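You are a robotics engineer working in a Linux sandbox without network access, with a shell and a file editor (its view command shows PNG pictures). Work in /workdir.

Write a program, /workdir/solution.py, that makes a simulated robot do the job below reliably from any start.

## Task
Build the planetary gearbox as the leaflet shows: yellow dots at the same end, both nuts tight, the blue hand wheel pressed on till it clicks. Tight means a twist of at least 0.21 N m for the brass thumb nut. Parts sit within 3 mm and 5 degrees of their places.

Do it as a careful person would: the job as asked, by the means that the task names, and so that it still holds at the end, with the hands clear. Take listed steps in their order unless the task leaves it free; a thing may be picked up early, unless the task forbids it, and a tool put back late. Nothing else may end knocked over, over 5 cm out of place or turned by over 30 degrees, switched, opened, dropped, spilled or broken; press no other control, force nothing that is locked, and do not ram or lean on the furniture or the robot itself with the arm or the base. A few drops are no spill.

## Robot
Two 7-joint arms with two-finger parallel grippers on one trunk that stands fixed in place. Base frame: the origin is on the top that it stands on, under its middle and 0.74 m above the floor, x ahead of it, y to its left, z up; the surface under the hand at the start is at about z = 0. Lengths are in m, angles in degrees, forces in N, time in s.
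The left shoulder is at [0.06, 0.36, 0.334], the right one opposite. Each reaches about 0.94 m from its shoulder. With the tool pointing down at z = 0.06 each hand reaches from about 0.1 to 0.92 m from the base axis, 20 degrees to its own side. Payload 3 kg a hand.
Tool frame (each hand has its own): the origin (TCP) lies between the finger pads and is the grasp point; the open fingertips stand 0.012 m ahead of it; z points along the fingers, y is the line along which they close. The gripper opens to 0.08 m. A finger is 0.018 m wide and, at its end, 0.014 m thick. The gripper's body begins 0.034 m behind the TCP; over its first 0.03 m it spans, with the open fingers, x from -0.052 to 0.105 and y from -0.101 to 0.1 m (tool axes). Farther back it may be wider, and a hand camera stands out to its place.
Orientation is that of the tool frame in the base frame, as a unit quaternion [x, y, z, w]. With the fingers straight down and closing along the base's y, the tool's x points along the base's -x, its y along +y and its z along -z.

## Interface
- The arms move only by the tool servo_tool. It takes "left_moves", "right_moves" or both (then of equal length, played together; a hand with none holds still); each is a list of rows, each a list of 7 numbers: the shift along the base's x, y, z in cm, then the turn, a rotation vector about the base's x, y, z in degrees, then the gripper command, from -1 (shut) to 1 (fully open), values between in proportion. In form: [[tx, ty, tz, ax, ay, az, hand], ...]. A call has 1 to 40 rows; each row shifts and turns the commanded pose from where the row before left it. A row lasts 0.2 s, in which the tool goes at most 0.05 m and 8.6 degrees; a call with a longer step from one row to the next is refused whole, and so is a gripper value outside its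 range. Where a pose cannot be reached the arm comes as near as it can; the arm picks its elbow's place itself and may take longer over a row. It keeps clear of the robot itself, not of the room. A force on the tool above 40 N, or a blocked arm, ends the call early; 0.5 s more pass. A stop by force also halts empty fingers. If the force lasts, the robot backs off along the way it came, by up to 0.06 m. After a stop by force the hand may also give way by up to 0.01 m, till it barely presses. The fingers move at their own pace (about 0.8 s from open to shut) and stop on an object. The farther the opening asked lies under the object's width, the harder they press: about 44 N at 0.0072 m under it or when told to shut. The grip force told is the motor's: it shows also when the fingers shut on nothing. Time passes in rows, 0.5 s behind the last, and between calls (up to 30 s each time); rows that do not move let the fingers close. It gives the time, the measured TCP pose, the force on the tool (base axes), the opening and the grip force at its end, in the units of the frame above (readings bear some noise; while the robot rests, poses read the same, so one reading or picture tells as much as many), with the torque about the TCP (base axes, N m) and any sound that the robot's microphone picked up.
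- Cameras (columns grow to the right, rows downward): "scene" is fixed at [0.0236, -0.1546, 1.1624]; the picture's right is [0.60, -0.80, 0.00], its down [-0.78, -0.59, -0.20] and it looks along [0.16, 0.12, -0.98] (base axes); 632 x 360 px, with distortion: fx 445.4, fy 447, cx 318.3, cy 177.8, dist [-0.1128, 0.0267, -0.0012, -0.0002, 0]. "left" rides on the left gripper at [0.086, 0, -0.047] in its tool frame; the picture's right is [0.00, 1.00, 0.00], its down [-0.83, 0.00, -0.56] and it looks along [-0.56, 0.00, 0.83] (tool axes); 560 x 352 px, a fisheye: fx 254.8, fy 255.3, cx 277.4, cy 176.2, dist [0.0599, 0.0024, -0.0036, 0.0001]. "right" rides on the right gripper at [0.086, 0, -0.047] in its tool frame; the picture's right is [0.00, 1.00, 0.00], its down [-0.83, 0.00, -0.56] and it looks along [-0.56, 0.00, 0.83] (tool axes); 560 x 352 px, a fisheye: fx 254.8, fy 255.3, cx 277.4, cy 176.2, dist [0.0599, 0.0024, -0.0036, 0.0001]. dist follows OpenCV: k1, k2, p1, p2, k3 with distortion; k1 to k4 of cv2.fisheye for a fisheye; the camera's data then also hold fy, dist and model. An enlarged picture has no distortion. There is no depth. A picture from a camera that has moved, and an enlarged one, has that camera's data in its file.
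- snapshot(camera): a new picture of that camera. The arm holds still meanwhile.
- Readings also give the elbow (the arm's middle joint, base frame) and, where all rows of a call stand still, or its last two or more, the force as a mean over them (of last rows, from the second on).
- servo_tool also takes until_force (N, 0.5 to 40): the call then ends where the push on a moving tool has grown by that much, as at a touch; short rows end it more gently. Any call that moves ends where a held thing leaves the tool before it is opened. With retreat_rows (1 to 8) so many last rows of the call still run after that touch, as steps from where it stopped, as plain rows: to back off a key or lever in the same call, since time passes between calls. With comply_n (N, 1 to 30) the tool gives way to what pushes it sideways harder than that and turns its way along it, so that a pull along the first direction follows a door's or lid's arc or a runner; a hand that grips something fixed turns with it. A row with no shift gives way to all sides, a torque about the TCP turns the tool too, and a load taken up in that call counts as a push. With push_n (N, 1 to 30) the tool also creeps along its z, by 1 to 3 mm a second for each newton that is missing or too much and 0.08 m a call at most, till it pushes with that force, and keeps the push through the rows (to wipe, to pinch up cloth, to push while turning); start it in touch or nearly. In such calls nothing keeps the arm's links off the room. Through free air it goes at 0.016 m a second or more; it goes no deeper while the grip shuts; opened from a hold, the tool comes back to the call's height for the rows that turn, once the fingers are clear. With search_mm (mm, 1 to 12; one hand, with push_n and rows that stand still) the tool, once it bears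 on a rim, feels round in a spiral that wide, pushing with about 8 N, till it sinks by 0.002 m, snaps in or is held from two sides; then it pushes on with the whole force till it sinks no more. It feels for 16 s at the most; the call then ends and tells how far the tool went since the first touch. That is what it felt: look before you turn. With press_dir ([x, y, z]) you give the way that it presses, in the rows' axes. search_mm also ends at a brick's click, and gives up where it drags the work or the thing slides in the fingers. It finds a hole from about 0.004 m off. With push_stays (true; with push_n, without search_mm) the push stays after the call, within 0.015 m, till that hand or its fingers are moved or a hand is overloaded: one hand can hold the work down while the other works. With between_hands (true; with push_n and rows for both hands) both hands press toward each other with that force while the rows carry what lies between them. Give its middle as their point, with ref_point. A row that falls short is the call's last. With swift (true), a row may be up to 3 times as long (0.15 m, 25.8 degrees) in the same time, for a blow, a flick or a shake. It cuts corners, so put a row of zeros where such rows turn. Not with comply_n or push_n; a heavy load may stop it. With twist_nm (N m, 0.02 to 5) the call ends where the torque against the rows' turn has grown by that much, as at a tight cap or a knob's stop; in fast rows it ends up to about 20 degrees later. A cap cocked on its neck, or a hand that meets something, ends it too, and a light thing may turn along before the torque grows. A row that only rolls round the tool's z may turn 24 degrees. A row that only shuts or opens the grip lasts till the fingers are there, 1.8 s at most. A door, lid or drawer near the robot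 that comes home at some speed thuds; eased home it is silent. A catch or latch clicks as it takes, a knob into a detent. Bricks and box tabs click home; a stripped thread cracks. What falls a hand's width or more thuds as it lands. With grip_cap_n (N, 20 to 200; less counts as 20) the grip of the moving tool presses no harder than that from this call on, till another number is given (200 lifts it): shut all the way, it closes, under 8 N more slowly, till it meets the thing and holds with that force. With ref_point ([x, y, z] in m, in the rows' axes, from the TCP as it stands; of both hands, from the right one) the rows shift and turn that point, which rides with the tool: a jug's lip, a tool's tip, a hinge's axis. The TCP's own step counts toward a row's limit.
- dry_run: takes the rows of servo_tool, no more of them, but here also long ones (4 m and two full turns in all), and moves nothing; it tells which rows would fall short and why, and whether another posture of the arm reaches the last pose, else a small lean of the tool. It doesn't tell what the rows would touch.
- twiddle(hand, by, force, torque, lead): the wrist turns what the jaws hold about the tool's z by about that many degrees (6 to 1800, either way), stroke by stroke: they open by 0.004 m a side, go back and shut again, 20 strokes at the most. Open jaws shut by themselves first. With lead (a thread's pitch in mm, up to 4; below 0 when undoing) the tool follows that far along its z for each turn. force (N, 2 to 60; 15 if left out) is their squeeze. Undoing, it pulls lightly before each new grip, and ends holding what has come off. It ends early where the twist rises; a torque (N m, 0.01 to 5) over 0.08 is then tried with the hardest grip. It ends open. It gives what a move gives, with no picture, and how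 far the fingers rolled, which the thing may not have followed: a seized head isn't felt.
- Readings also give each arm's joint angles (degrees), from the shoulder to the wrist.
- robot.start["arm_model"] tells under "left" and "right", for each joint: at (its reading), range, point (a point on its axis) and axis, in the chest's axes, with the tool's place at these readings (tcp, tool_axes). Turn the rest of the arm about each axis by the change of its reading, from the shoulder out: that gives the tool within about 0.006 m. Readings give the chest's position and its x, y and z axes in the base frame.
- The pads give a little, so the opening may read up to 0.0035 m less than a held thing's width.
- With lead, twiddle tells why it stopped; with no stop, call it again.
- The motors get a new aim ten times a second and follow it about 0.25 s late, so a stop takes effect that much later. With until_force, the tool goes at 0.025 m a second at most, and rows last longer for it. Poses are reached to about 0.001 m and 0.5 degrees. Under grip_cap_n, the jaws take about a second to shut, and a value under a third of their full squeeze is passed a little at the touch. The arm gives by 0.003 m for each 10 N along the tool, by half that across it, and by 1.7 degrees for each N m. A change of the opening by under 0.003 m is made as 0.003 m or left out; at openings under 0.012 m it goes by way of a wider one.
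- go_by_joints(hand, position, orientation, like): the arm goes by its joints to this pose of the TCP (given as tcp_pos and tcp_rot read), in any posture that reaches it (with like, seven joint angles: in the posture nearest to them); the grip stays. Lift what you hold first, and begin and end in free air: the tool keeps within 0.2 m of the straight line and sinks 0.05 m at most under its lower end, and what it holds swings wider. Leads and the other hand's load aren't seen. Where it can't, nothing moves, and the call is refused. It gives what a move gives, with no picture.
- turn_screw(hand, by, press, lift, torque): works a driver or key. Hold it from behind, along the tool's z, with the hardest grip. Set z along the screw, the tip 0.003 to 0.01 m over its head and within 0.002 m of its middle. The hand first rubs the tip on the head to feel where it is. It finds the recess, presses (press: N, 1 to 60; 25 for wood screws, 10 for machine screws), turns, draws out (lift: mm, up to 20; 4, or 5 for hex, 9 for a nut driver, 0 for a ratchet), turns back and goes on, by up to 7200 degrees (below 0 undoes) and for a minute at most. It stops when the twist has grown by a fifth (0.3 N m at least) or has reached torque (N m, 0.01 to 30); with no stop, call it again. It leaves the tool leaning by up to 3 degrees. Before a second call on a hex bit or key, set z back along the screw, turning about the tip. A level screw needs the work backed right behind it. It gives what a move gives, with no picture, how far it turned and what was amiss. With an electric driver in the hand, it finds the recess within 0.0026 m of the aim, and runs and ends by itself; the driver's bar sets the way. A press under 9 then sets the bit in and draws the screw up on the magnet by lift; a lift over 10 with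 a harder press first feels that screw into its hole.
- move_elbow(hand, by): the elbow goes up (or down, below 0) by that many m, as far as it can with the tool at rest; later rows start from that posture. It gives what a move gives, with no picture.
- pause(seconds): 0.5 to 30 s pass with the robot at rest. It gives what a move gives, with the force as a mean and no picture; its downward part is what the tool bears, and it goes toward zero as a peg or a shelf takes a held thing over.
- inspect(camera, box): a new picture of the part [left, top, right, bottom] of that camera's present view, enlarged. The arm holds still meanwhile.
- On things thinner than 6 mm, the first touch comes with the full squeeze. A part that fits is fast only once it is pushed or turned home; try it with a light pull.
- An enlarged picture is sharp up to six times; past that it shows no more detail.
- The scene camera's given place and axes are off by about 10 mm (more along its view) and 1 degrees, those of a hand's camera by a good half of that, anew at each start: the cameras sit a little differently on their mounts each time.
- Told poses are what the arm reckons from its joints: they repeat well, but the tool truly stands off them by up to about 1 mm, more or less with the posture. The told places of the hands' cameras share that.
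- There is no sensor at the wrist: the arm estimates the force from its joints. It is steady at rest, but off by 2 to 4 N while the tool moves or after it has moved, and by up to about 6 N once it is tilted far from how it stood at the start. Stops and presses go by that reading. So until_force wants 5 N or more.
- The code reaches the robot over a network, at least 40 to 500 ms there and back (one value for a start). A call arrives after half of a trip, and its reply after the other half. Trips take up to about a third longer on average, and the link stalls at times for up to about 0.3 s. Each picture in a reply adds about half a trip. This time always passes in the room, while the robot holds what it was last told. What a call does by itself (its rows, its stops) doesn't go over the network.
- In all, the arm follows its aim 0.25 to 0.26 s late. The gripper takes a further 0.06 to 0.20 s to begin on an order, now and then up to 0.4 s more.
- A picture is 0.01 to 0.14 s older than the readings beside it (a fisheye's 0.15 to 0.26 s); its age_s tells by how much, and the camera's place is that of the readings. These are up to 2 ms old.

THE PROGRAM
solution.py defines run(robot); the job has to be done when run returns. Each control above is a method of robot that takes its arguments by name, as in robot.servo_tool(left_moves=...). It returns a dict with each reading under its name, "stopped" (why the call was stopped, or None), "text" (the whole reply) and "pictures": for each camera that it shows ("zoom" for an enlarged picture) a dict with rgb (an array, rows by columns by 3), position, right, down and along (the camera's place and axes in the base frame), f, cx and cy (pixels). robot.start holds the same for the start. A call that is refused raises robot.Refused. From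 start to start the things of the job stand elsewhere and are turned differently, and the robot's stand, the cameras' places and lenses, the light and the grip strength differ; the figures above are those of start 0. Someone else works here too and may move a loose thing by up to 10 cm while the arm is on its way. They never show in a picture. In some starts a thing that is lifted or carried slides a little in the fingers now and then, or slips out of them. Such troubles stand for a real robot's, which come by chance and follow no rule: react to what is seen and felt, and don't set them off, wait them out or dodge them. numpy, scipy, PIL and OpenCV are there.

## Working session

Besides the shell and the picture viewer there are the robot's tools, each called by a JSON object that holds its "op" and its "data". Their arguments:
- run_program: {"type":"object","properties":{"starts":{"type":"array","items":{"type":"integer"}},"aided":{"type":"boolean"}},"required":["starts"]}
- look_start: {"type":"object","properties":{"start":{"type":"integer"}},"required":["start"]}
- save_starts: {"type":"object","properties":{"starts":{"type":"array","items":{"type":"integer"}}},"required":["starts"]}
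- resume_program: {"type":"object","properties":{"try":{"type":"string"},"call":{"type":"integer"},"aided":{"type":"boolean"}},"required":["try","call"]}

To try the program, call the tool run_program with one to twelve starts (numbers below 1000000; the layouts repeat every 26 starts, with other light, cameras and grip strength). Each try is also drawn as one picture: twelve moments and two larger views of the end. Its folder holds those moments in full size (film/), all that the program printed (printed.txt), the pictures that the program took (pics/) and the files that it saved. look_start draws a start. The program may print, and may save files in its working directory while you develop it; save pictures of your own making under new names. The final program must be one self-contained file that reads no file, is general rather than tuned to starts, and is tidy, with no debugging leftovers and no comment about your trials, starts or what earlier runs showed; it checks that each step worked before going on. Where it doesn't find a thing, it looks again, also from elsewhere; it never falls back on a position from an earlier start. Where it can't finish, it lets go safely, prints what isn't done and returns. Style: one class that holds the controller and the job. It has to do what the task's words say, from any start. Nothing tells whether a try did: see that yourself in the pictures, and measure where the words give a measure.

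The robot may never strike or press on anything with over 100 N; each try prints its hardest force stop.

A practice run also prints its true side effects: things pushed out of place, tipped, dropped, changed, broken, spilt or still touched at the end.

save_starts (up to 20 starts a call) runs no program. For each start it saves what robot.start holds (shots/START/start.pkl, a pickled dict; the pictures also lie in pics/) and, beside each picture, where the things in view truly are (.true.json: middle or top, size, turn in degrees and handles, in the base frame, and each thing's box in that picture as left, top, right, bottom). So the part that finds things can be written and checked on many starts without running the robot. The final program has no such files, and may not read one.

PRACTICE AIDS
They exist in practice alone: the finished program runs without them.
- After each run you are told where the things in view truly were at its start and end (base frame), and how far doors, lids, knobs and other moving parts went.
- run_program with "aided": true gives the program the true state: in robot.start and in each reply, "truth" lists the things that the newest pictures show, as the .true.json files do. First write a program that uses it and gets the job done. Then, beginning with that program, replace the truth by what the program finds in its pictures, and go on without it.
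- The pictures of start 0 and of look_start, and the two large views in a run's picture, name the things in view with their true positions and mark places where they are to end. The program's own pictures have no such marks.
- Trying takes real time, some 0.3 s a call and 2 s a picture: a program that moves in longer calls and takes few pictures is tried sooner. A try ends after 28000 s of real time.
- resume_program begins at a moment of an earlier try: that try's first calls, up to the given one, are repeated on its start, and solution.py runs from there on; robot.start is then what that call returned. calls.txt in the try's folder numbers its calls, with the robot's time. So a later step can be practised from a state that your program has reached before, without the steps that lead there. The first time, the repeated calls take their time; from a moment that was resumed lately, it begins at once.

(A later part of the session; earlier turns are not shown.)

```bash
cd /workdir; cat src/a_head.py src/b_motion.py
```

```text
"""Builds the planetary gearbox of the leaflet with two arms and their hand cameras.

Parts are found by fitting their edges to enlarged pictures. Before each part goes
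on, the same camera measures both the part in the fingers and the base under it.
Lengths are in m and angles in degrees, but the shapes of the parts are in mm.
"""
from types import SimpleNamespace

import cv2
import numpy as np
from scipy import ndimage
from scipy.optimize import least_squares
from scipy.spatial.distance import cdist
from scipy.spatial.transform import Rotation

MM = 0.001
HANDS = ('left', 'right')


# ---------------------------------------------------------------- geometry

def turn(axis, degrees):
    """Rotation matrices about a base axis."""
    a = np.radians(np.asarray(degrees, float))
    i, j = {'x': (1, 2), 'y': (2, 0), 'z': (0, 1)}[axis]
    m = np.tile(np.eye(3), a.shape + (1, 1))
    m[..., i, i] = m[..., j, j] = np.cos(a)
    m[..., j, i] = np.sin(a)
    m[..., i, j] = -np.sin(a)
    return m


def frame(position=(0, 0, 0), rotation=np.eye(3)):
    """Poses as 4 x 4 matrices."""
    shape = np.broadcast_shapes(np.shape(position)[:-1], np.shape(rotation)[:-2])
    pose = np.tile(np.eye(4), shape + (1, 1))
    pose[..., :3, :3], pose[..., :3, 3] = rotation, position
    return pose


def upright(position, yaw=0.0):
    return frame(position, turn('z', yaw))


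def on_table(pose):
    return upright(pose[:3, 3] * [1, 1, 0], yaw_of(pose))


def pointing_down(position, yaw=0.0, lean=0.0):
    """Tool poses; at yaw 0 the camera looks along +x, and lean turns it downward."""
    return frame(position, turn('z', yaw) @ turn('y', 180.0 + np.asarray(lean)))


def shifted(pose, by):
    return frame(pose[..., :3, 3] + by, pose[..., :3, :3])


def raised(pose, by):
    return shifted(pose, [0, 0, by])


def nudged(pose, step):
    """A pose shifted along its own axes and turned about them (radians)."""
    return pose @ frame(step[:3], Rotation.from_rotvec(step[3:]).as_matrix())


def difference(a, b):
    """The step for nudged() that leads from pose a to pose b."""
    d = inverse(a) @ b
    return np.r_[d[:3, 3], Rotation.from_matrix(d[:3, :3]).as_rotvec()]


def inverse(pose):
    return np.linalg.inv(pose)


def transposed(m):
    return np.swapaxes(m, -1, -2)


def carry(pose, points):
    return points @ transposed(pose[..., :3, :3]) + pose[..., None, :3, 3]


def yaw_of(pose):
    return np.degrees(np.arctan2(-pose[..., 0, 1], pose[..., 1, 1]))


def length(v):
    return np.linalg.norm(v, axis=-1)


def unit(v):
    return v / (length(v)[..., None] + 1e-12)


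def heading(degrees):
    a = np.radians(degrees)
    return np.stack([np.cos(a), np.sin(a), 0 * a], -1)


def apart(a, b):
    """Level distance between two poses."""
    return length(a[..., :2, 3] - b[..., :2, 3])


def lattice(*axes):
    return np.stack(np.meshgrid(*axes, indexing='ij'), -1).reshape(-1, len(axes)).astype(float)


# ---------------------------------------------------------------- the parts

ALWAYS, NEAR, FAR = 0, 1, -1  # on which side of a part an edge shows


def circle(radius, z, at=(0, 0), side=ALWAYS, span=(0, 360), count=40):
    """Edge samples: point, tangent and side."""
    a = span[0] + (np.arange(count) + 0.5) / count * (span[1] - span[0])
    return np.c_[(heading(a) * radius + [*at, z]) * MM, heading(a + 90), np.full(count, side)]


def line(a, b, z, side=ALWAYS, count=12):
    a, b = np.array([*a, z]) * MM, np.array([*b, z]) * MM
    points = a + (np.arange(count)[:, None] + 0.5) / count * (b - a)
    return np.c_[points, np.tile([*unit(b - a), side], (count, 1))]


def shape(edges, columns, **more):
    """A part: its edges, and the upright columns (x, y, radius, foot, top) that fill it."""
    columns = np.array(columns, float) * MM
    return SimpleNamespace(edges=np.concatenate(edges), columns=columns, height=columns[:, 4].max(),
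                           radius=(length(columns[:, :2]) + columns[:, 2]).max(), **more)


POSTS = ((70, 0), (-62, 0))
PINS = [tuple(27 * heading(a)[:2]) for a in (0, 120, 240)]
PLATE = ((89.8, -54.8), (89.8, 54.8), (-89.8, 54.8), (-89.8, -54.8))
BRIDGE_EDGES = [circle(4.5, 8, (53, 0), count=20),
                circle(11.4, 7.8, POSTS[0], FAR, (-110, 110), 16), circle(11.4, 7.8, POSTS[1], FAR, (70, 290), 16),
                circle(11.4, 0.3, POSTS[0], NEAR, (-110, 110), 16), circle(11.4, 0.3, POSTS[1], NEAR, (70, 290), 16),
                *[line(a, b, z, side) for z, side in ((7.8, FAR), (0.3, NEAR)) for a, b in (
                    ((34, -9.9), (62, -9.9)), ((62, 9.9), (34, 9.9)),
                    ((-54, -9.9), (-34, -9.9)), ((-34, 9.9), (-54, 9.9)))],
                *[circle(4.2, 7, post, count=12) for post in POSTS]]
BRIDGE_COLUMNS = [(x, 0, 11.4, 0, 8) for x in (-62, -51, -40, -29, 29, 39, 49, 60, 70)]
RING_EDGES = [circle(48.3, 9.7, count=80), circle(48.3, 0.5, side=NEAR, count=80), circle(44.2, 10, count=80)]
RING_COLUMNS = [(0, 0, 48.5, 20, 24.3)]

# Redness, blueness and brightness against the table: the usual values, and how far they may stray.
TINTS = {
    'yellow': ((0.09, -0.32, -0.1), (0.08, 0.14, 0.9)),
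    'brass': ((0.15, -0.3, -0.2), (0.12, 0.14, 1.3)),
    'orange': ((0.32, -0.15, -0.2), (0.15, 0.11, 0.9)),
    'red': ((0.52, -0.03, -0.6), (0.25, 0.1, 0.9)),
    'green': ((-0.28, -0.25, -0.7), (0.18, 0.16, 1.0)),
    'blue': ((-0.22, 0.18, -0.1), (0.13, 0.12, 1.0)),
    'white': ((0, 0, 0.2), (0.05, 0.07, 0.65)),
    'grey': ((0, 0.02, -0.35), (0.06, 0.08, 0.6)),
    'steel': ((0, 0, 0.2), (0.05, 0.1, 1.2)),
    'black': ((0, 0, -1.4), (0.08, 0.12, 0.9)),
}

# mark: height, then circles (x, y, radius) by which a part is spotted on the table.
# tints: radii of rings round the mark, and their colours.
# grip: width between the pads, and height of the TCP over the part's foot.
PARTS = {
    'base': shape(
        [circle(6.1, 14, (74.5, -36), count=32), circle(4, 43.6, count=20),
         *[circle(4, 30.6, pin, count=20) for pin in PINS], *[circle(2.8, 98.6, post, count=16) for post in POSTS],
         *[line(PLATE[i - 1], PLATE[i], z, side, 30) for i in range(4) for z, side in ((12.8, FAR), (3.6, NEAR))]],
        [(0, 0, 4, 0, 45), *[(*pin, 4, 0, 32) for pin in PINS], *[(*post, 4, 0, 99) for post in POSTS],
         *[(x, y, 12, 0, 12) for x, y in lattice(np.linspace(-79, 79, 9), np.linspace(-44, 44, 5))]],
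        mark=(14, (74.5, -36), (6.1,)), tints=((3, 'yellow'), (11, 'black')), count=1),
    'sun gear': shape(
        [circle(7.1, 19), circle(4.5, 18.8), circle(7.4, 10, side=NEAR), circle(9.5, 9.8)],
        [(0, 0, 7.4, 0, 19), (0, 0, 13.5, 0, 8)],
        mark=(19, (0, 0), (7.3, 4.4)), tints=((5.9, 'yellow'),), count=1, grip=(14.8, 23.5)),
    'planet gear': shape(
        [circle(8.7, 19), circle(4.6, 18.9), circle(9, 10, side=NEAR), circle(12.3, 10)],
        [(0, 0, 9, 0, 19), (0, 0, 16.5, 0, 8)],
        mark=(19, (0, 0), (8.8, 4.4)), tints=((6.6, 'orange'),), count=6, grip=(18, 23.5)),
    'lower ring gear': shape(
        [*RING_EDGES, circle(9.5, 43.3), circle(2.8, 63.8, count=12)],
        [*RING_COLUMNS, (0, 0, 13.5, 34, 41), (0, 0, 4, 43, 64)],
        mark=(10, (0, 0), (48.3,)), tints=((46.2, 'white'),), count=1, grip=(8, 57.5)),
    'spacer sleeve': shape(
        [circle(8.8, 25), circle(5.5, 25.4), circle(4.3, 24.2), circle(8.8, 0.4, side=NEAR)],
        [(0, 0, 8.8, 0, 25.4)],
        mark=(25, (0, 0), (8.8, 4.8)), tints=((7.1, 'steel'),), count=4, grip=(17.6, 28)),
    'pin bridge': shape(
        [*BRIDGE_EDGES, circle(14, 8), *[circle(4, 25.2, pin, count=12) for pin in PINS],
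         *[circle(32, z, side=side, span=(a, a + 130), count=24)
           for a in (25, 205) for z, side in ((7.8, FAR), (0.3, NEAR))]],
        [*BRIDGE_COLUMNS, (0, 0, 32, 0, 8), *[(*pin, 4, 0, 26) for pin in PINS]],
        mark=(8, (53, 0), (4.5,)), tints=((2, 'yellow'), (7.5, 'grey')), count=1, grip=(64, 14)),
    'upper ring gear': shape(
        [*RING_EDGES, circle(6.2, 53.3), circle(12.5, 24.3)],
        [*RING_COLUMNS, (0, 0, 7.5, 24, 53.3)],
        mark=(10, (0, 0), (48.3,)), tints=((46.2, 'green'),), count=1, grip=(15, 47)),
    'bearing bridge': shape(
        [*BRIDGE_EDGES, circle(17.6, 7.5), circle(10.4, 2.7),
         *[circle(23.7, z, side=side, span=(a, a + 120), count=24)
           for a in (30, 210) for z, side in ((7.8, FAR), (0.3, NEAR))]],
        [*BRIDGE_COLUMNS, (0, 0, 23.7, 0, 2.5)],
        mark=(8, (53, 0), (4.5,)), tints=((2, 'yellow'), (7.5, 'red')), count=1, grip=(47.4, 14)),
    'ball bearing': shape(
        [circle(17.3, 10.8), circle(14.5, 11), circle(10.5, 11), circle(7.7, 10.8), circle(17.5, 0.4, side=NEAR)],
        [(0, 0, 17.5, 0, 11)],
        mark=(11, (0, 0), (17.3, 14.5, 10.5, 7.7)), tints=((16, 'steel'),), count=1, grip=(35, 18)),
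    'thumb nut': shape(
        [circle(12.9, 15), circle(4.3, 15), circle(13.7, 5.3, side=NEAR)],
        [(0, 0, 14, 5, 15)],
        mark=(15, (0, 0), (13.4, 4.3)), tints=((9, 'brass'),), count=2, grip=(28, 17)),
    'hand wheel': shape(
        [circle(19.2, 19, side=FAR, count=60), circle(19.3, 18, side=NEAR), circle(19.5, 0.5, side=NEAR, count=60)],
        [(0, 0, 20, 0, 19.5)],
        mark=(19, (0, 0), (19.4,)), tints=((12, 'blue'),), count=1, grip=(39.5, 17)),
}

# The leaflet's steps: the part, its places on the base, the height of its foot when it is home and
# when it first meets what it goes onto, and how far it may be left to slide where the hand has no room.
STEPS = [SimpleNamespace(kind=kind, seat=upright(np.array([*place, home]) * MM),
                         entry=(entry - home) * MM, slide=slide * MM)
         for kind, places, home, entry, slide in (
             ('sun gear', [(0, 0)], 14, 45, 12),
             ('planet gear', PINS, 14, 32, 0),
             ('lower ring gear', [(0, 0)], 14, 32, 0),
             ('spacer sleeve', POSTS, 14, 99, 32),
             ('pin bridge', [(0, 0)], 39.4, 99, 0),
             ('planet gear', PINS, 47.4, 66, 0),
             ('upper ring gear', [(0, 0)], 47.4, 66, 0),
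             ('spacer sleeve', POSTS, 47.4, 99, 4),
             ('bearing bridge', [(0, 0)], 72.8, 101, 0),
             ('ball bearing', [(0, 0)], 75.5, 101, 0),
             ('thumb nut', POSTS, 80.8, 99, 0),
             ('hand wheel', [(0, 0)], 87, 101, 0))
         for place in places]
OVER_TABLE, OVER_POSTS = 0.08, 0.125  # heights of a part's foot from which it is lowered
DETOUR = 9.0  # what it costs to set a part down on its way, against the strain of awkward grips


# ---------------------------------------------------------------- the robot

JOINT_AXES = 'zyzyzyz'
CAMERA_TURN = np.array([[0, -0.8273, -0.5617], [1, 0, 0], [0, -0.5617, 0.8273]])
PARKED = np.array([0, -40, 0, 100, 0, 80, -30.0])

# Balls that cover an arm: link (7 is the tool), centre in that link's frame, radius.
ARM_BALLS = np.array([
    *[(0, 0, y, 0, 0.06) for y in (-0.075, 0, 0.075)], (1, 0, 0, 0.11, 0.062), (1, 0, 0, 0.17, 0.06),
    (1, 0, 0, 0.23, 0.06), (2, 0.03, 0, -0.03, 0.06), *[(3, 0, y, 0, 0.056) for y in (-0.06, 0, 0.06)],
    (3, -0.06, 0, 0.06, 0.06), (3, -0.0825, 0, 0.12, 0.06), (4, 0, 0, -0.19, 0.06),
    *[(4, 0, y, z, r) for s in (-1, 1)
      for y, z, r in ((0.05 * s, -0.15, 0.04), (0.075 * s, -0.08, 0.035), (0.08 * s, 0, 0.05))],
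    (5, 0, 0, 0, 0.055), (5, -0.088, 0, -0.01, 0.046), (5, -0.088, 0, 0.04, 0.046),
    (7, 0, 0, -0.125, 0.046), (7, 0, 0, -0.09, 0.036),
    *[(7, 0, y, z, 0.032) for y in (-0.072, -0.04, 0.04, 0.072) for z in (-0.085, -0.125)]])
ARM_LINKS = ARM_BALLS[:, 0].astype(int)

# Points on the gripper's body, its side box and its camera, and on one finger with the jaws shut.
BODY_POINTS = MM * np.concatenate([
    lattice(np.linspace(-16, 16, 5), np.linspace(-98, 98, 25), [-35]),
    lattice([-21, 21], np.linspace(-101, 101, 26), [-44, -60]),
    lattice([-10, 0, 10], [-102, 102], [-44, -60]),
    lattice([-52, -44, -36, -28], [-16, -8, 0, 8, 16], [-46]), lattice([-52], [-16, 0, 16], [-62, -82]),
    [(x, y, z) for y in (-13, -4, 4, 13)
     for x, z in ((69, -62), (76, -57), (84, -52), (91, -47), (98, -57), (105, -68), (84, -82))],
    [(x, 0, -95 + x / 2.4) for x in range(30, 70, 7)]])
FINGER_POINTS = MM * np.concatenate([
    lattice(np.linspace(-9, 9, 5), np.linspace(0, 14, 4), [12]), lattice([-9, 0, 9], [0, 7, 14], [-5]),
    lattice([-10, 0, 10], [20], [-16]), lattice([-10, 0, 10], [12, 26], [-27])])

# Balls that cover the mast, and the foot of an arm (from the ground under its shoulder).
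MAST_BALLS = np.array([(0, 0, 0.01, 0.055), (0, 0, 0.04, 0.053), (-0.05, 0, 0.95, 0.13),
                       *[(x, y, 0.105, 0.018) for x in np.linspace(-0.07, 0.058, 7) for y in (-0.015, 0.015)],
                       *[(-0.02 * z, 0, z, 0.026) for z in np.arange(0.13, 0.85, 0.03)]])
FOOT_BALLS = np.array([(0, 0, 0, 0.075), (0, 0, 0.04, 0.068), *[(0, 0, z, 0.059) for z in (0.08, 0.12, 0.16, 0.2, 0.24, 0.28)],
                       *[(x, y, 0.02, 0.055) for x in (-0.05, -0.1) for y in (-0.04, 0.04)], (-0.06, 0, 0.08, 0.06)])

# The map of the table top: corner, cell size and number of cells along x and y.
MAP_CORNER, MAP_CELL, MAP_SHAPE = np.array([0.0, -1.0]), 0.0025, (296, 680)
MAP_POINTS = lattice(*[MAP_CORNER[i] + MAP_CELL * np.arange(MAP_SHAPE[i]) for i in (0, 1)], [0]).reshape(*MAP_SHAPE, 3)
MAP_X, MAP_Y = MAP_POINTS[..., 0], MAP_POINTS[..., 1]
MAP_MIDDLE = (np.abs(MAP_X - 0.27) < 0.17) & (np.abs(MAP_Y + 0.08) < 0.36)


# Where each hand first looks at the table.
SURVEY = {'left': [(0.17, 0.3), (0.46, 0.3), (0.46, 0.03), (0.17, 0.03)],
          'right': [(0.17, -0.24), (0.46, -0.24), (0.46, -0.5), (0.15, -0.52), (0.42, -0.74)]}


Stuck = RuntimeError


class GearboxBuilder:
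    """The controller of both arms, and the job."""

    def __init__(self, robot):
        self.robot = robot
        self.now = robot.start
        self.random = np.random.default_rng(0)
        self.arms = {hand: self.arm_of(hand) for hand in HANDS}
        self.loose = []      # parts seen on the table
        self.fitted = []     # (kind, pose on the base) of what is built
        self.base = None
        self.seen, self.bare = np.zeros((2, *MAP_SHAPE), bool)
        self.clutter = None  # distances to whatever is neither table nor a part
        self.views = []      # the wide views of the table
        self.last_seen = []  # where a part went missing
        self.refused = []    # (hand, posture) that did not work for the present step
        self.wall_x, self.wall_y = 0.70, -0.52

    def note(self, *words):
        pass

    # ------------------------------------------------------------ kinematics

    def arm_of(self, hand):
        """Link lengths, camera and state of one arm."""
        model = self.now['arm_model'][hand]
        points = np.array(model['point'] + [model['tcp']]) + self.now['chest position']
        axes, signs, links = np.eye(3), [], []
        for i, name in enumerate(JOINT_AXES):
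            signs.append(np.sign(axes[:, 'xyz'.index(name)] @ model['axis'][i]))
< truncated lines 325-373 >
...wrist
                for flip in (1, -1):
                    found.append(np.c_[np.degrees(np.c_[
                        np.arctan2(flip * top[:, 1, 2], flip * top[:, 0, 2]), flip * np.arccos(top[:, 2, 2]),
                        np.arctan2(flip * top[:, 2, 1], -flip * top[:, 2, 0]), np.radians(elbow),
                        np.arctan2(-rest[:, 0, 1], rest[:, 1, 1]), np.arctan2(-rest[:, 2, 0], rest[:, 2, 2])]), roll])
            middle = arm.limits.mean(1)
            joints = (np.concatenate(found) * arm.signs - middle + 180) % 360 - 180 + middle
            return joints[self.limit_room(hand, joints) > 1.5]

    def limit_room(self, hand, joints):
        limits = self.arms[hand].limits
        return np.minimum(joints - limits[:, 0], limits[:, 1] - joints).min(-1)

    def agility(self, hand, joints):
        """How far postures are from one in which the tool cannot move some way."""
        poses = self.link_poses(hand, joints)
        axes = np.stack([poses[:, i, :3, 'xyz'.index(name)] for i, name in enumerate(JOINT_AXES)], 1)
        rates = np.concatenate([np.cross(axes, poses[:, 7:, :3, 3] - poses[:, :7, :3, 3]), 0.3 * axes], 2)
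        return np.sqrt(np.abs(np.linalg.eigvalsh(transposed(rates) @ rates)[:, 0]))

    def usable(self, hand, joints):
        """Which postures are sound and unlike those that were refused."""
        joints = np.atleast_2d(joints)
        good = (joints[:, 5] < 140) & (joints[:, 3] > 32) & (self.agility(hand, joints) > 0.05)
        for side, bad in self.refused:
            good &= (side != hand) | (length(joints - bad) > 25)
        return good

    # ------------------------------------------------------------ clearance

    @staticmethod
    def other(hand):
        return HANDS[1 - HANDS.index(hand)]

    @staticmethod
    def hand_points(opening):
        finger = FINGER_POINTS + [0, opening / 2, 0]
        return np.concatenate([BODY_POINTS, finger, finger * [1, -1, 1]])

    @staticmethod
    def columns_of(kind, pose):
        """The columns of a part that stands at a pose."""
        columns = PARTS[kind].columns
        feet = carry(pose, columns[:, [0, 1, 3]])
        return np.c_[feet[:, :2], columns[:, 2], feet[:, 2], feet[:, 2] + columns[:, 4] - columns[:, 3]]

    def columns(self, without=None):
        """The columns of all known parts."""
        things = [(part.kind, part.pose) for part in self.loose if part is not without]
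        if self.base is not None:
            things += [('base', self.base)] + [(kind, self.base @ seat) for kind, seat in self.fitted]
        return np.concatenate([np.empty((0, 5))] + [self.columns_of(*thing) for thing in things])

    def ball_centres(self, poses):
        links = poses[:, ARM_LINKS]
        return np.einsum('nkij,kj->nki', links[..., :3, :3], ARM_BALLS[:, 1:4]) + links[..., :3, 3]

    def robot_balls(self, hand, other_joints=None):
        """Balls that cover what this hand's arm must keep off: mast, feet and the other arm."""
        other = self.other(hand)
        poses = self.link_poses(other, self.joints(other) if other_joints is None else other_joints)
        gripper = carry(poses[0, 7], np.array([[0, -0.06, -0.03], [0, 0, -0.03], [0, 0.06, -0.03], [0.07, 0, -0.06]]))
        feet = [FOOT_BALLS + [*self.arms[side].shoulder[:2], 0, 0] for side in HANDS]
        return np.concatenate([MAST_BALLS, np.c_[self.ball_centres(poses)[0], ARM_BALLS[:, 4]],
                               np.c_[gripper, np.full(4, 0.055)], *feet])

    @staticmethod
    def ball_gap(points, radii, balls):
        """Least gap between balls and each row of points."""
        flat = points.reshape(-1, 3)
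        reach = balls[:, 3:] + np.max(radii) + 0.06
        balls = balls[((balls[:, :3] > flat.min(0) - reach) & (balls[:, :3] < flat.max(0) + reach)).all(1)]
        if not len(balls):
            return np.full(len(points), 0.06)
        return ((cdist(flat, balls[:, :3]) - balls[:, 3]).min(1).reshape(points.shape[:2]) - radii).min(1)

    @staticmethod
    def column_gap(points, radii, columns):
        """Least gap between columns, taken as reaching down to the table, and each row of points."""
        flat = points.reshape(-1, 3)
        reach = np.max(radii) + 0.06
        low, high = flat.min(0) - reach, flat.max(0) + reach
        columns = columns[((columns[:, :2] + columns[:, 2:3] > low[:2]) & (columns[:, :2] - columns[:, 2:3] < high[:2])).all(1)
                          & (columns[:, 4] > low[2])]
        if not len(columns):
            return np.full(len(points), 0.06)
        beside, above = cdist(flat[:, :2], columns[:, :2]) - columns[:, 2], flat[:, 2:] - columns[:, 4]
        gap = np.where((beside > 0) & (above > 0), np.hypot(beside, above), np.maximum(beside, above))
        return (gap.min(1).reshape(points.shape[:2]) - radii).min(1)

    def robot_gap(self, hand, points, radii, other_joints=None):
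        """Least gap between each row of points and the rest of the robot, less the room that it keeps round itself."""
        balls = self.robot_balls(hand, other_joints)
        balls[len(MAST_BALLS):, 3] += 0.01
        feet = np.array([[*arm.shoulder[:2], 0.1, 0, 0.155] for arm in self.arms.values()])
        return np.minimum(self.ball_gap(points, radii, balls), self.column_gap(points, radii, feet))

    def room_gap(self, points, radii):
        """Least gap between the walls or the clutter on the table and each row of points."""
        x, y, z = np.moveaxis(points, -1, 0)
        gap = np.minimum(np.minimum(self.wall_x - x, x + 0.45), y - self.wall_y)
        if self.clutter is None:
            near = np.minimum(z - 0.12, np.maximum((z - 1.3 * (x - 0.46)) / 1.64, z - 0.3))
        else:
            cells = (points.reshape(-1, 3) - [*MAP_CORNER, 0]).T / (2 * MAP_CELL)
            near = ndimage.map_coordinates(self.clutter, cells, order=1, mode='nearest').reshape(z.shape)
            near += np.maximum(np.maximum(z - 0.4, -x), 0)
        return (np.minimum(gap, near) - radii).min(1)

    def hand_gap(self, hand, poses, opening, columns, other_joints=None):
        """Gaps of the gripper at some poses: to the parts, and to the room and the robot."""
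        points = carry(poses, self.hand_points(opening))
        table = points[:, :len(BODY_POINTS), 2].min(1)
        robot = self.robot_gap(hand, points, 0, other_joints)
        return np.minimum(self.column_gap(points, 0, columns), table), np.minimum(self.room_gap(points, 0), robot)

    def arm_gap(self, hand, joints, other_joints=None):
        """Gap of the arm's links to the room, the parts and the rest of the robot."""
        centres, radii = self.ball_centres(self.link_poses(hand, joints)), ARM_BALLS[:, 4]
        moving, outer, inner = ARM_LINKS > 1, ARM_LINKS > 3, ARM_LINKS < 2
        own = length(centres[:, outer, None] - centres[:, None, inner]) - radii[outer, None] - radii[inner]
        return np.min([self.room_gap(centres[:, moving], radii[moving]), own.min((1, 2)) - 0.018,
                       self.robot_gap(hand, centres[:, moving], radii[moving], other_joints),
                       self.column_gap(centres[:, outer], radii[outer], self.columns()) + 0.02,
                       (centres[..., 2] - radii).min(1) - 0.02], 0)

    def travel_gap(self, hand, joints):
        """Gap of the whole arm and its load in free air."""
        arm = self.arms[hand]
        tools = self.link_poses(hand, joints)[:, 7]
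        points = self.hand_points(arm.opening)[::3]
        if arm.load:
            columns = PARTS[arm.load.kind].columns
            rim = columns[:, None, :3] * [1, 1, 0] + columns[:, None, 2:3] * heading(np.arange(0, 360, 30))
            points = np.r_[points, carry(arm.load.pose, rim.reshape(-1, 3))]
        points = carry(tools, points)
        return np.min([self.arm_gap(hand, joints), self.room_gap(points, 0), points[..., 2].min(1) - 0.05,
                       self.robot_gap(hand, points, 0),
                       self.column_gap(points, 0, self.columns())], 0)

    # ------------------------------------------------------------ planning

    def posture(self, hand, poses, other_joints=None):
        """The best (cost, joints) at the first pose from which the arm can follow the others, or None."""
        first = trail = cost = None
        for pose in poses:
            joints = self.solutions(hand, pose)
            joints = joints[self.usable(hand, joints)]
            if len(joints):
                gap = self.arm_gap(hand, joints, other_joints)
                joints, gap = joints[gap > 0.008], gap[gap > 0.008]
            if not len(joints):
                return None
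            strain = (np.clip(1 - self.limit_room(hand, joints) / 20, 0, 1) ** 2
                      + 2 * np.clip(1 - gap / 0.04, 0, 1) ** 2 + np.clip(1 - joints[:, 3] / 70, 0, 1)
                      + 3 * np.clip(1 - self.agility(hand, joints) / 0.1, 0, 1) ** 2)
            if first is None:
                first, trail = joints, joints
                cost = (strain + length(joints[:, [0, 2, 4]] * [0.3, 1, 1]) / 150
                        + length(joints - self.joints(hand)) / 500)
                continue
            steps = cdist(trail, joints)
            nearest, fits = steps.argmin(1), steps.min(1) < 40
            if not fits.any():
                return None
            first, trail, cost = first[fits], joints[nearest][fits], (cost + strain[nearest] / len(poses))[fits]
        return cost.min(), first[cost.argmin()]

    def way_is_free(self, hand, a, b):
        count = int(np.abs(b - a).max() / 2.5) + 3
        gap = self.travel_gap(hand, np.linspace(a, b, count))
        tips = self.link_poses(hand, np.linspace(a, b, count))[:, 7, :3, 3]
        straight = length(np.cross(tips - tips[0], unit(tips[-1] - tips[0]))).max() < 0.17
        wanted = np.minimum(0.02, np.minimum(gap[0] + 0.15 * length(tips - tips[0]),
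                                             gap[-1] + 0.15 * length(tips - tips[-1])) - 0.004)
        return (gap > wanted).all() and straight and tips[:, 2].min() > tips[[0, -1], 2].min() - 0.04

    def route(self, hand, goal, direct=True):
        """Postures that lead to the goal through free air, or None."""
        start = self.joints(hand)
        if direct and self.way_is_free(hand, start, goal):
            return [goal]
        from_start, to_goal = [[start]], [[goal]]
        for attempt in range(160):
            spread = min(attempt / 60, 1.0)
            ends = [side[self.random.integers(len(side))][-1] for side in (from_start, to_goal)]
            share = 0.5 + spread * self.random.uniform(-0.5, 0.5)
            via = ends[0] + share * (ends[1] - ends[0]) + spread * self.random.normal(0, 20, 7) * (attempt % 2)
            if not attempt % 2:
                tips = self.link_poses(hand, [*ends, via])[:, 7]
                place = tips[0, :3, 3] + share * (tips[1, :3, 3] - tips[0, :3, 3]) + spread * self.random.normal(0, 0.08, 3)
                place[2] = tips[:2, 2, 3].min() + 0.02 + 0.3 * spread * self.random.random()
                options = self.solutions(hand, frame(place, tips[2, :3, :3]))
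                if not len(options):
                    continue
                via = options[length(options - via).argmin()]
            if self.limit_room(hand, via) < 3 or not self.usable(hand, via)[0] or self.travel_gap(hand, via)[0] < 0.02:
                continue
            links = []
            for side in (from_start, to_goal):
                nearest = sorted(side, key=lambda way: length(way[-1] - via) + 60 * len(way))[:2]
                way = next((way for way in nearest if self.way_is_free(hand, way[-1], via)), None)
                if way:
                    links.append(way + [via])
                    side.append(links[-1])
            if len(links) == 2:
                return links[0][1:] + links[1][-2::-1]
        return None

    # ------------------------------------------------------------ moving

    def take_reply(self, hand, reply):
        """Keeps a move's readings, and tells why it was stopped, if it was."""
        self.now = reply
        if reply['stopped']:
            self.arms[hand].aim = self.tool(hand)
        return reply['stopped']

    def travel(self, hand, goal):
        """Takes the arm through free air to a posture, and tells whether it got there."""
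        for attempt in range(4):
            if np.abs(goal - self.joints(hand)).max() < 0.5:
                return True
            route = self.route(hand, goal, direct=attempt == 0)
            if route is None:
                break
            try:
                for joints in route:
                    pose = self.link_poses(hand, joints)[0, 7]
                    reply = self.robot.go_by_joints(
                        hand=hand, position=pose[:3, 3].tolist(), like=joints.tolist(),
                        orientation=Rotation.from_matrix(pose[:3, :3]).as_quat().tolist())
                    self.arms[hand].aim = pose
                    if self.take_reply(hand, reply):
                        self.refused += [(hand, joints), (hand, goal)]
                        return False
                return True
            except self.robot.Refused:
                self.refused.append((hand, joints))
        self.refused.append((hand, goal))
        return False

    def can_reach(self, hand, pose):
        """Asks the robot whether the tool can go straight to a pose from the present posture."""
        reply = self.robot.dry_run(**{hand + '_moves': self.rows(hand, pose, 0.1)})
        if 'fall short' in reply['text']:
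            self.refused.append((hand, self.joints(hand)))
        return 'fall short' not in reply['text']

    def rows(self, hand, pose, speed=0.15):
        """Rows that take the commanded pose straight to another."""
        arm = self.arms[hand]
        shift = pose[:3, 3] - arm.aim[:3, 3]
        twist = Rotation.from_matrix(pose[:3, :3] @ arm.aim[:3, :3].T).as_rotvec(degrees=True)
        count = int(np.clip(np.ceil(max(length(shift) / (0.2 * speed), length(twist) / 8)), 1, 36))
        return [[*(100 * shift / count).tolist(), *(twist / count).tolist(), arm.opening / 0.04 - 1]] * count

    def still(self, hand, count):
        return [[0] * 6 + [self.arms[hand].opening / 0.04 - 1]] * count

    def servo(self, hand, rows, **options):
        """Plays rows, and tells why they were stopped, if they were."""
        arm = self.arms[hand]
        for row in rows:
            arm.aim = frame(arm.aim[:3, 3] + np.array(row[:3]) / 100,
                            Rotation.from_rotvec(row[3:6], degrees=True).as_matrix() @ arm.aim[:3, :3])
        return self.take_reply(hand, self.robot.servo_tool(**{hand + '_moves': rows}, **options))

    def move(self, hand, pose, speed=0.15, rest=0, **options):
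        return self.servo(hand, self.rows(hand, pose, speed) + self.still(hand, rest), **options)

    def park(self, hand):
        return np.abs(self.joints(hand) - PARKED).max() < 8 or self.travel(hand, PARKED)
```

```bash
cd /workdir; sed -n 28,86p src/b_motion.py; cat src/c_vision.py
```

```text
    def arm_of(self, hand):
        """Link lengths, camera and state of one arm."""
        model = self.now['arm_model'][hand]
        points = np.array(model['point'] + [model['tcp']]) + self.now['chest position']
        axes, signs, links = np.eye(3), [], []
        for i, name in enumerate(JOINT_AXES):
            signs.append(np.sign(axes[:, 'xyz'.index(name)] @ model['axis'][i]))
            axes = axes @ turn(name, signs[i] * model['at'][i])
            links.append(axes.T @ (points[i + 1] - points[i]))
        lens = self.now['pictures'][hand]
        offset = (lens['position'] - self.now[hand + '_tcp_pos']) @ self.camera_axes(lens) @ CAMERA_TURN.T
        return SimpleNamespace(
            shoulder=points[0], signs=np.array(signs), links=np.array(links), limits=np.array(model['range']),
            tool=axes.T @ np.array(model['tool_axes']).T, lens=lens, told_mount=frame(offset, CAMERA_TURN),
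            mount=frame(offset, CAMERA_TURN), aim=self.tool(hand), opening=0.08, load=None)

    def tool(self, hand):
        return frame(self.now[hand + '_tcp_pos'], Rotation.from_quat(self.now[hand + '_tcp_rot']).as_matrix())

    def joints(self, hand):
        return np.array(self.now[hand + '_joint angles'])

    def link_poses(self, hand, joints):
        """Poses of the seven links and the tool, for rows of joint angles."""
        arm = self.arms[hand]
        angles = np.atleast_2d(joints) * arm.signs
        axes, point, poses = np.eye(3), arm.shoulder, []
        for i, name in enumerate(JOINT_AXES):
            axes = axes @ turn(name, angles[:, i])
            poses.append(frame(point, axes))
            point = point + axes @ arm.links[i]
        return np.stack(poses + [frame(point, axes @ arm.tool)], 1)

    def solutions(self, hand, pose):
        """All postures that reach a tool pose, for a fine sweep of the last joint."""
        arm = self.arms[hand]
        upper, fore = arm.links[1] + arm.links[2], arm.links[3] + arm.links[4]
        roll = np.arange(*arm.limits[6], 2.0) * arm.signs[6]
        flange = pose[:3, :3] @ arm.tool.T
        wrist = flange @ turn('z', -roll)
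        span = pose[:3, 3] - flange @ arm.links[6] - wrist @ arm.links[5] - arm.shoulder
        a, b = length(upper), length(fore)
        with np.errstate(invalid='ignore', divide='ignore'):
            elbow = np.degrees(np.arccos((length(span) ** 2 - a * a - b * b) / (2 * a * b))
                               + np.arctan2(upper[0], upper[2]) - np.arctan2(fore[0], fore[2]))
            bend = turn('y', elbow)
            own, span, pin = unit(upper + bend @ fore), unit(span), wrist[:, :, 1]
            along, slant = (bend[:, :, 2] * own).sum(1), (pin * span).sum(1)
            across = pin - slant[:, None] * span
            swing = np.arccos(-along * slant / (np.sqrt(1 - along ** 2) * length(across)))[:, None]
            own_side, across, found = unit(bend[:, :, 2] - along[:, None] * own), unit(across), []
            for way in (1, -1):
                side = np.cos(swing) * across + way * np.sin(swing) * np.cross(span, across)
                top = (np.stack([span, side, np.cross(span, side)], 2)
                       @ np.stack([own, own_side, np.cross(own, own_side)], 1))
                rest = transposed(top @ bend) @ wrist
                for flip in (1, -1):
                    found.append(np.c_[np.degrees(np.c_[
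                        np.arctan2(flip * top[:, 1, 2], flip * top[:, 0, 2]), flip * np.arccos(top[:, 2, 2]),
    # ------------------------------------------------------------ pictures

    @staticmethod
    def camera_axes(picture):
        return np.c_[picture['right'], picture['down'], picture['along']]

    def pixels(self, hand, tool, points):
        """Where points lie in the whole (fisheye) picture of a hand's camera."""
        lens = self.arms[hand].lens
        seen = carry(inverse(tool @ self.arms[hand].mount), points)
        off = np.arctan2(length(seen[..., :2]), seen[..., 2])
        off = off * np.polyval([*lens['dist'][3::-1], 1], np.minimum(off, 1.4) ** 2)
        return off[..., None] * unit(seen[..., :2]) * [lens['f'], lens['fy']] + [lens['cx'], lens['cy']]

    def look(self, hand, centre, radius):
        """An enlarged picture of a ball of space."""
        arm, tool = self.arms[hand], self.tool(hand)
        size = np.array(arm.lens['rgb'].shape[1::-1])
        middle = self.pixels(hand, tool, np.array([centre]))[0]
        half = np.clip(arm.lens['f'] * np.arctan2(radius, length((tool @ arm.mount)[:3, 3] - centre)), 40, 150)
        middle = np.clip(middle, [half + 30, half], size - [half + 30, half])
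        reply = self.robot.inspect(camera=hand, box=[int(v) for v in (*(middle - half), *(middle + half))])
        picture = reply['pictures']['zoom']
        tool = frame(self.tool(hand)[:3, 3], self.camera_axes(picture) @ CAMERA_TURN.T)
        return SimpleNamespace(hand=hand, tool=tool, rgb=picture['rgb'].astype(np.float32), f=picture['f'],
                               centre=np.array([picture['cx'], picture['cy']]), opening=self.now[hand + '_width'],
                               joints={side: self.joints(side) for side in HANDS})

    def camera(self, view):
        return view.tool @ self.arms[view.hand].mount

    def project(self, view, points):
        seen = carry(inverse(self.camera(view)), points)
        return view.f * seen[..., :2] / np.maximum(seen[..., 2:], 0.01) + view.centre

    def on_level(self, view, pixel, z):
        """The point at height z that a pixel shows."""
        camera = self.camera(view)
        ray = camera[:3, :3] @ [*((pixel - view.centre) / view.f), 1]
        return camera[:3, 3] + ray * (z - camera[2, 3]) / min(ray[2], -0.05)

    def scale(self, view, point):
        """Pixels to the metre at a point."""
        return view.f / max(carry(inverse(self.camera(view)), point[None])[0, 2], 0.02)

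    @staticmethod
    def sample(image, pixels, outside=0.0):
        pixels = pixels.astype(np.float32)
        return cv2.remap(image, pixels[..., 0], pixels[..., 1], cv2.INTER_LINEAR, borderValue=[outside] * 4)

    @staticmethod
    def slopes(image, blur):
        """Edge directions as doubled angles, of length one at a clear edge and zero on plain ground."""
        smooth = cv2.GaussianBlur(image, (0, 0), blur)
        u, v = cv2.Sobel(smooth, -1, 1, 0), cv2.Sobel(smooth, -1, 0, 1)
        uu, vv, uv = (u * u).sum(2), (v * v).sum(2), (u * v).sum(2)
        floor = 8 * np.nanmedian((uu + vv)[::3, ::3]) + 20
        return np.nan_to_num(np.dstack([uu - vv, 2 * uv]) / (uu + vv + floor)[..., None])

    def from_above(self, view, z, corner, cell, cells):
        """The picture laid onto the level z, with x along its rows; NaN where it shows nothing."""
        grid = lattice(corner[0] + cell * np.arange(cells[0]), corner[1] + cell * np.arange(cells[1]), [z])
        middle = self.on_level(view, np.array(view.rgb.shape[1::-1]) / 2, z)
        smooth = cv2.GaussianBlur(view.rgb, (0, 0), max(0.4 * cell * self.scale(view, middle), 0.3))
        return self.sample(smooth, self.project(view, grid).reshape(*cells, 2), np.nan)

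    # ------------------------------------------------------------ fitting shapes

    def visible_edges(self, view, kind, pose, blockers=()):
        """The edge samples of a part that this view can show."""
        edges, eye = PARTS[kind].edges, self.camera(view)[:3, 3]
        points = carry(pose, edges[:, :3])
        rays = eye - points
        facing = (np.cross(edges[:, 3:6], [0, 0, 1]) @ pose[:3, :3].T * rays).sum(1)
        pixels = self.project(view, points)
        keep = ((edges[:, 6] * facing >= 0) & (pixels > 4).all(1)
                & (pixels < np.array(view.rgb.shape[1::-1]) - 5).all(1))
        tips = carry(view.tool, np.array([[0, s * (view.opening / 2 + y), z] for s in (-1, 1)
                                          for y, z in ((0.009, 0.003), (0.016, -0.015))]))
        fingers = np.c_[tips[:, :2], np.full(4, 0.0105), tips[:, 2] - 0.01, tips[:, 2] + 0.01]
        own = self.columns_of(kind, pose) + [0, 0, -0.0008, 0.0005, -0.0005]
        for x, y, radius, foot, top in np.concatenate([own[own[:, 4] > own[:, 3] + 0.012], fingers, *blockers]):
            enter, leave = [np.clip((z - points[:, 2]) / rays[:, 2], 0, 1) for z in (foot, top)]
            away = [x, y] - points[:, :2]
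            nearest = np.clip((away * rays[:, :2]).sum(1) / (length(rays[:, :2]) ** 2 + 1e-12), enter, leave)
            keep &= (leave <= enter) | (length(away - nearest[:, None] * rays[:, :2]) > radius)
        return edges[keep]

    def outline(self, view, edges, pose):
        """Pixels and normals of edge samples."""
        pixels = self.project(view, carry(pose, edges[:, :3]))
        along = unit(self.project(view, carry(pose, edges[:, :3] + 1e-4 * edges[:, 3:6])) - pixels)
        return pixels, along[:, ::-1] * [1, -1]

    def search(self, view, kind, guesses, reach, grain, blockers=()):
        """Slides each guess over the picture by up to reach, and gives the pose whose edges fit best."""
        middle = carry(guesses[0], PARTS[kind].edges[:, :3]).mean(0)
        scale = self.scale(view, middle)
        step = max(grain * scale, 1.0)
        slopes = self.slopes(view.rgb, step)
        shifts = lattice(*[step * np.arange(-int(reach * scale / step), int(reach * scale / step) + 1)] * 2)
        best, found = -1.0, guesses[0]
        for guess in guesses:
            edges = self.visible_edges(view, kind, guess, blockers)
            if len(edges) < 12:
                continue
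            pixels, normals = self.outline(view, edges, guess)
            doubled = np.c_[normals[:, 0] ** 2 - normals[:, 1] ** 2, 2 * normals.prod(1)]
            scores = (self.sample(slopes, shifts[:, None] + pixels) * doubled).sum((1, 2)) / (len(edges) + 20)
            if scores.max() > best:
                middle = carry(guess, edges[:, :3]).mean(0)
                target = self.on_level(view, self.project(view, middle[None])[0] + shifts[scores.argmax()], middle[2])
                best, found = scores.max(), shifted(guess, target - middle)
        return found

    def edge_offsets(self, view, pixels, normals, width):
        """How far along each normal the nearest clear edge lies, and how clear it is."""
        steps = np.arange(-width - 1.5, width + 1.6, 0.5)
        points = pixels[:, None] + steps[:, None] * normals[:, None]
        along = normals[:, None, ::-1] * [1, -1]
        profile = np.mean([self.sample(view.rgb, points + k * along) for k in (-3, -1.5, 0, 1.5, 3)], 0)
        slope, steps = length(profile[:, 3:] - profile[:, :-3]), (steps[3:] + steps[:-3]) / 2
        peaks = (slope[:, 1:-1] >= slope[:, :-2]) & (slope[:, 1:-1] > slope[:, 2:])
        best = (peaks * slope[:, 1:-1] * np.exp(-(steps[1:-1] / width) ** 2)).argmax(1)
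        rows = np.arange(len(pixels))
        before, peak, after = (slope[rows, best + k] for k in range(3))
        offsets = steps[best + 1] + np.clip(0.25 * (before - after) / np.minimum(before - 2 * peak + after, -1e-6), -0.5, 0.5)
        noise = np.median(length(view.rgb[::4, 2::4][:, :-1] - view.rgb[::4, ::4][:, :-1])) * 0.45 + 0.5
        return offsets, np.clip(peak / noise / 3 - 0.5, 0, 1) * peaks[rows, best]

    def refine(self, view, kind, pose, spread, prior=None, blockers=(), width=1.5 * MM):
        """Fits a pose to the picture's edges.

        spread tells how far (m and degrees, on the part's axes) it may lie from the prior.
        Gives the pose, the share of the edges that were found and the weight matrix of the fit.
        """
        prior = pose if prior is None else prior
        stiffness = np.diag(1 / np.r_[spread[:3], np.radians(spread[3:])] ** 2)
        fit = SimpleNamespace(kind=kind, pose=pose, support=0.0, weight=np.zeros((6, 6)))
        scale = self.scale(view, carry(pose, PARTS[kind].edges[:, :3]).mean(0))
        fine = max(1.5, 0.3 * MM * scale)
        for reach in np.geomspace(max(width * scale, fine), fine, 5):
            edges = self.visible_edges(view, kind, fit.pose, blockers)
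            if len(edges) < 12:
                return fit
            pixels, normals = self.outline(view, edges, fit.pose)
            offsets, clear = self.edge_offsets(view, pixels, normals, reach)
            slopes = np.stack([((self.project(view, carry(nudged(fit.pose, step), edges[:, :3])) - pixels)
                                * normals).sum(1) / 1e-5 for step in 1e-5 * np.eye(6)], 1)
            step, strayed = np.zeros(6), difference(prior, fit.pose)
            for _ in range(4):
                misses = (offsets - slopes @ step) / (reach / 2)
                weights = clear / (1 + misses ** 2) ** 2 / reach ** 2
                fit.weight = slopes.T @ (weights[:, None] * slopes)
                step = np.linalg.solve(fit.weight + stiffness, slopes.T @ (weights * offsets) - stiffness @ strayed)
            fit.pose = nudged(fit.pose, step)
            fit.support = np.mean(clear * (np.abs(misses) < 1.8))
        return fit
```

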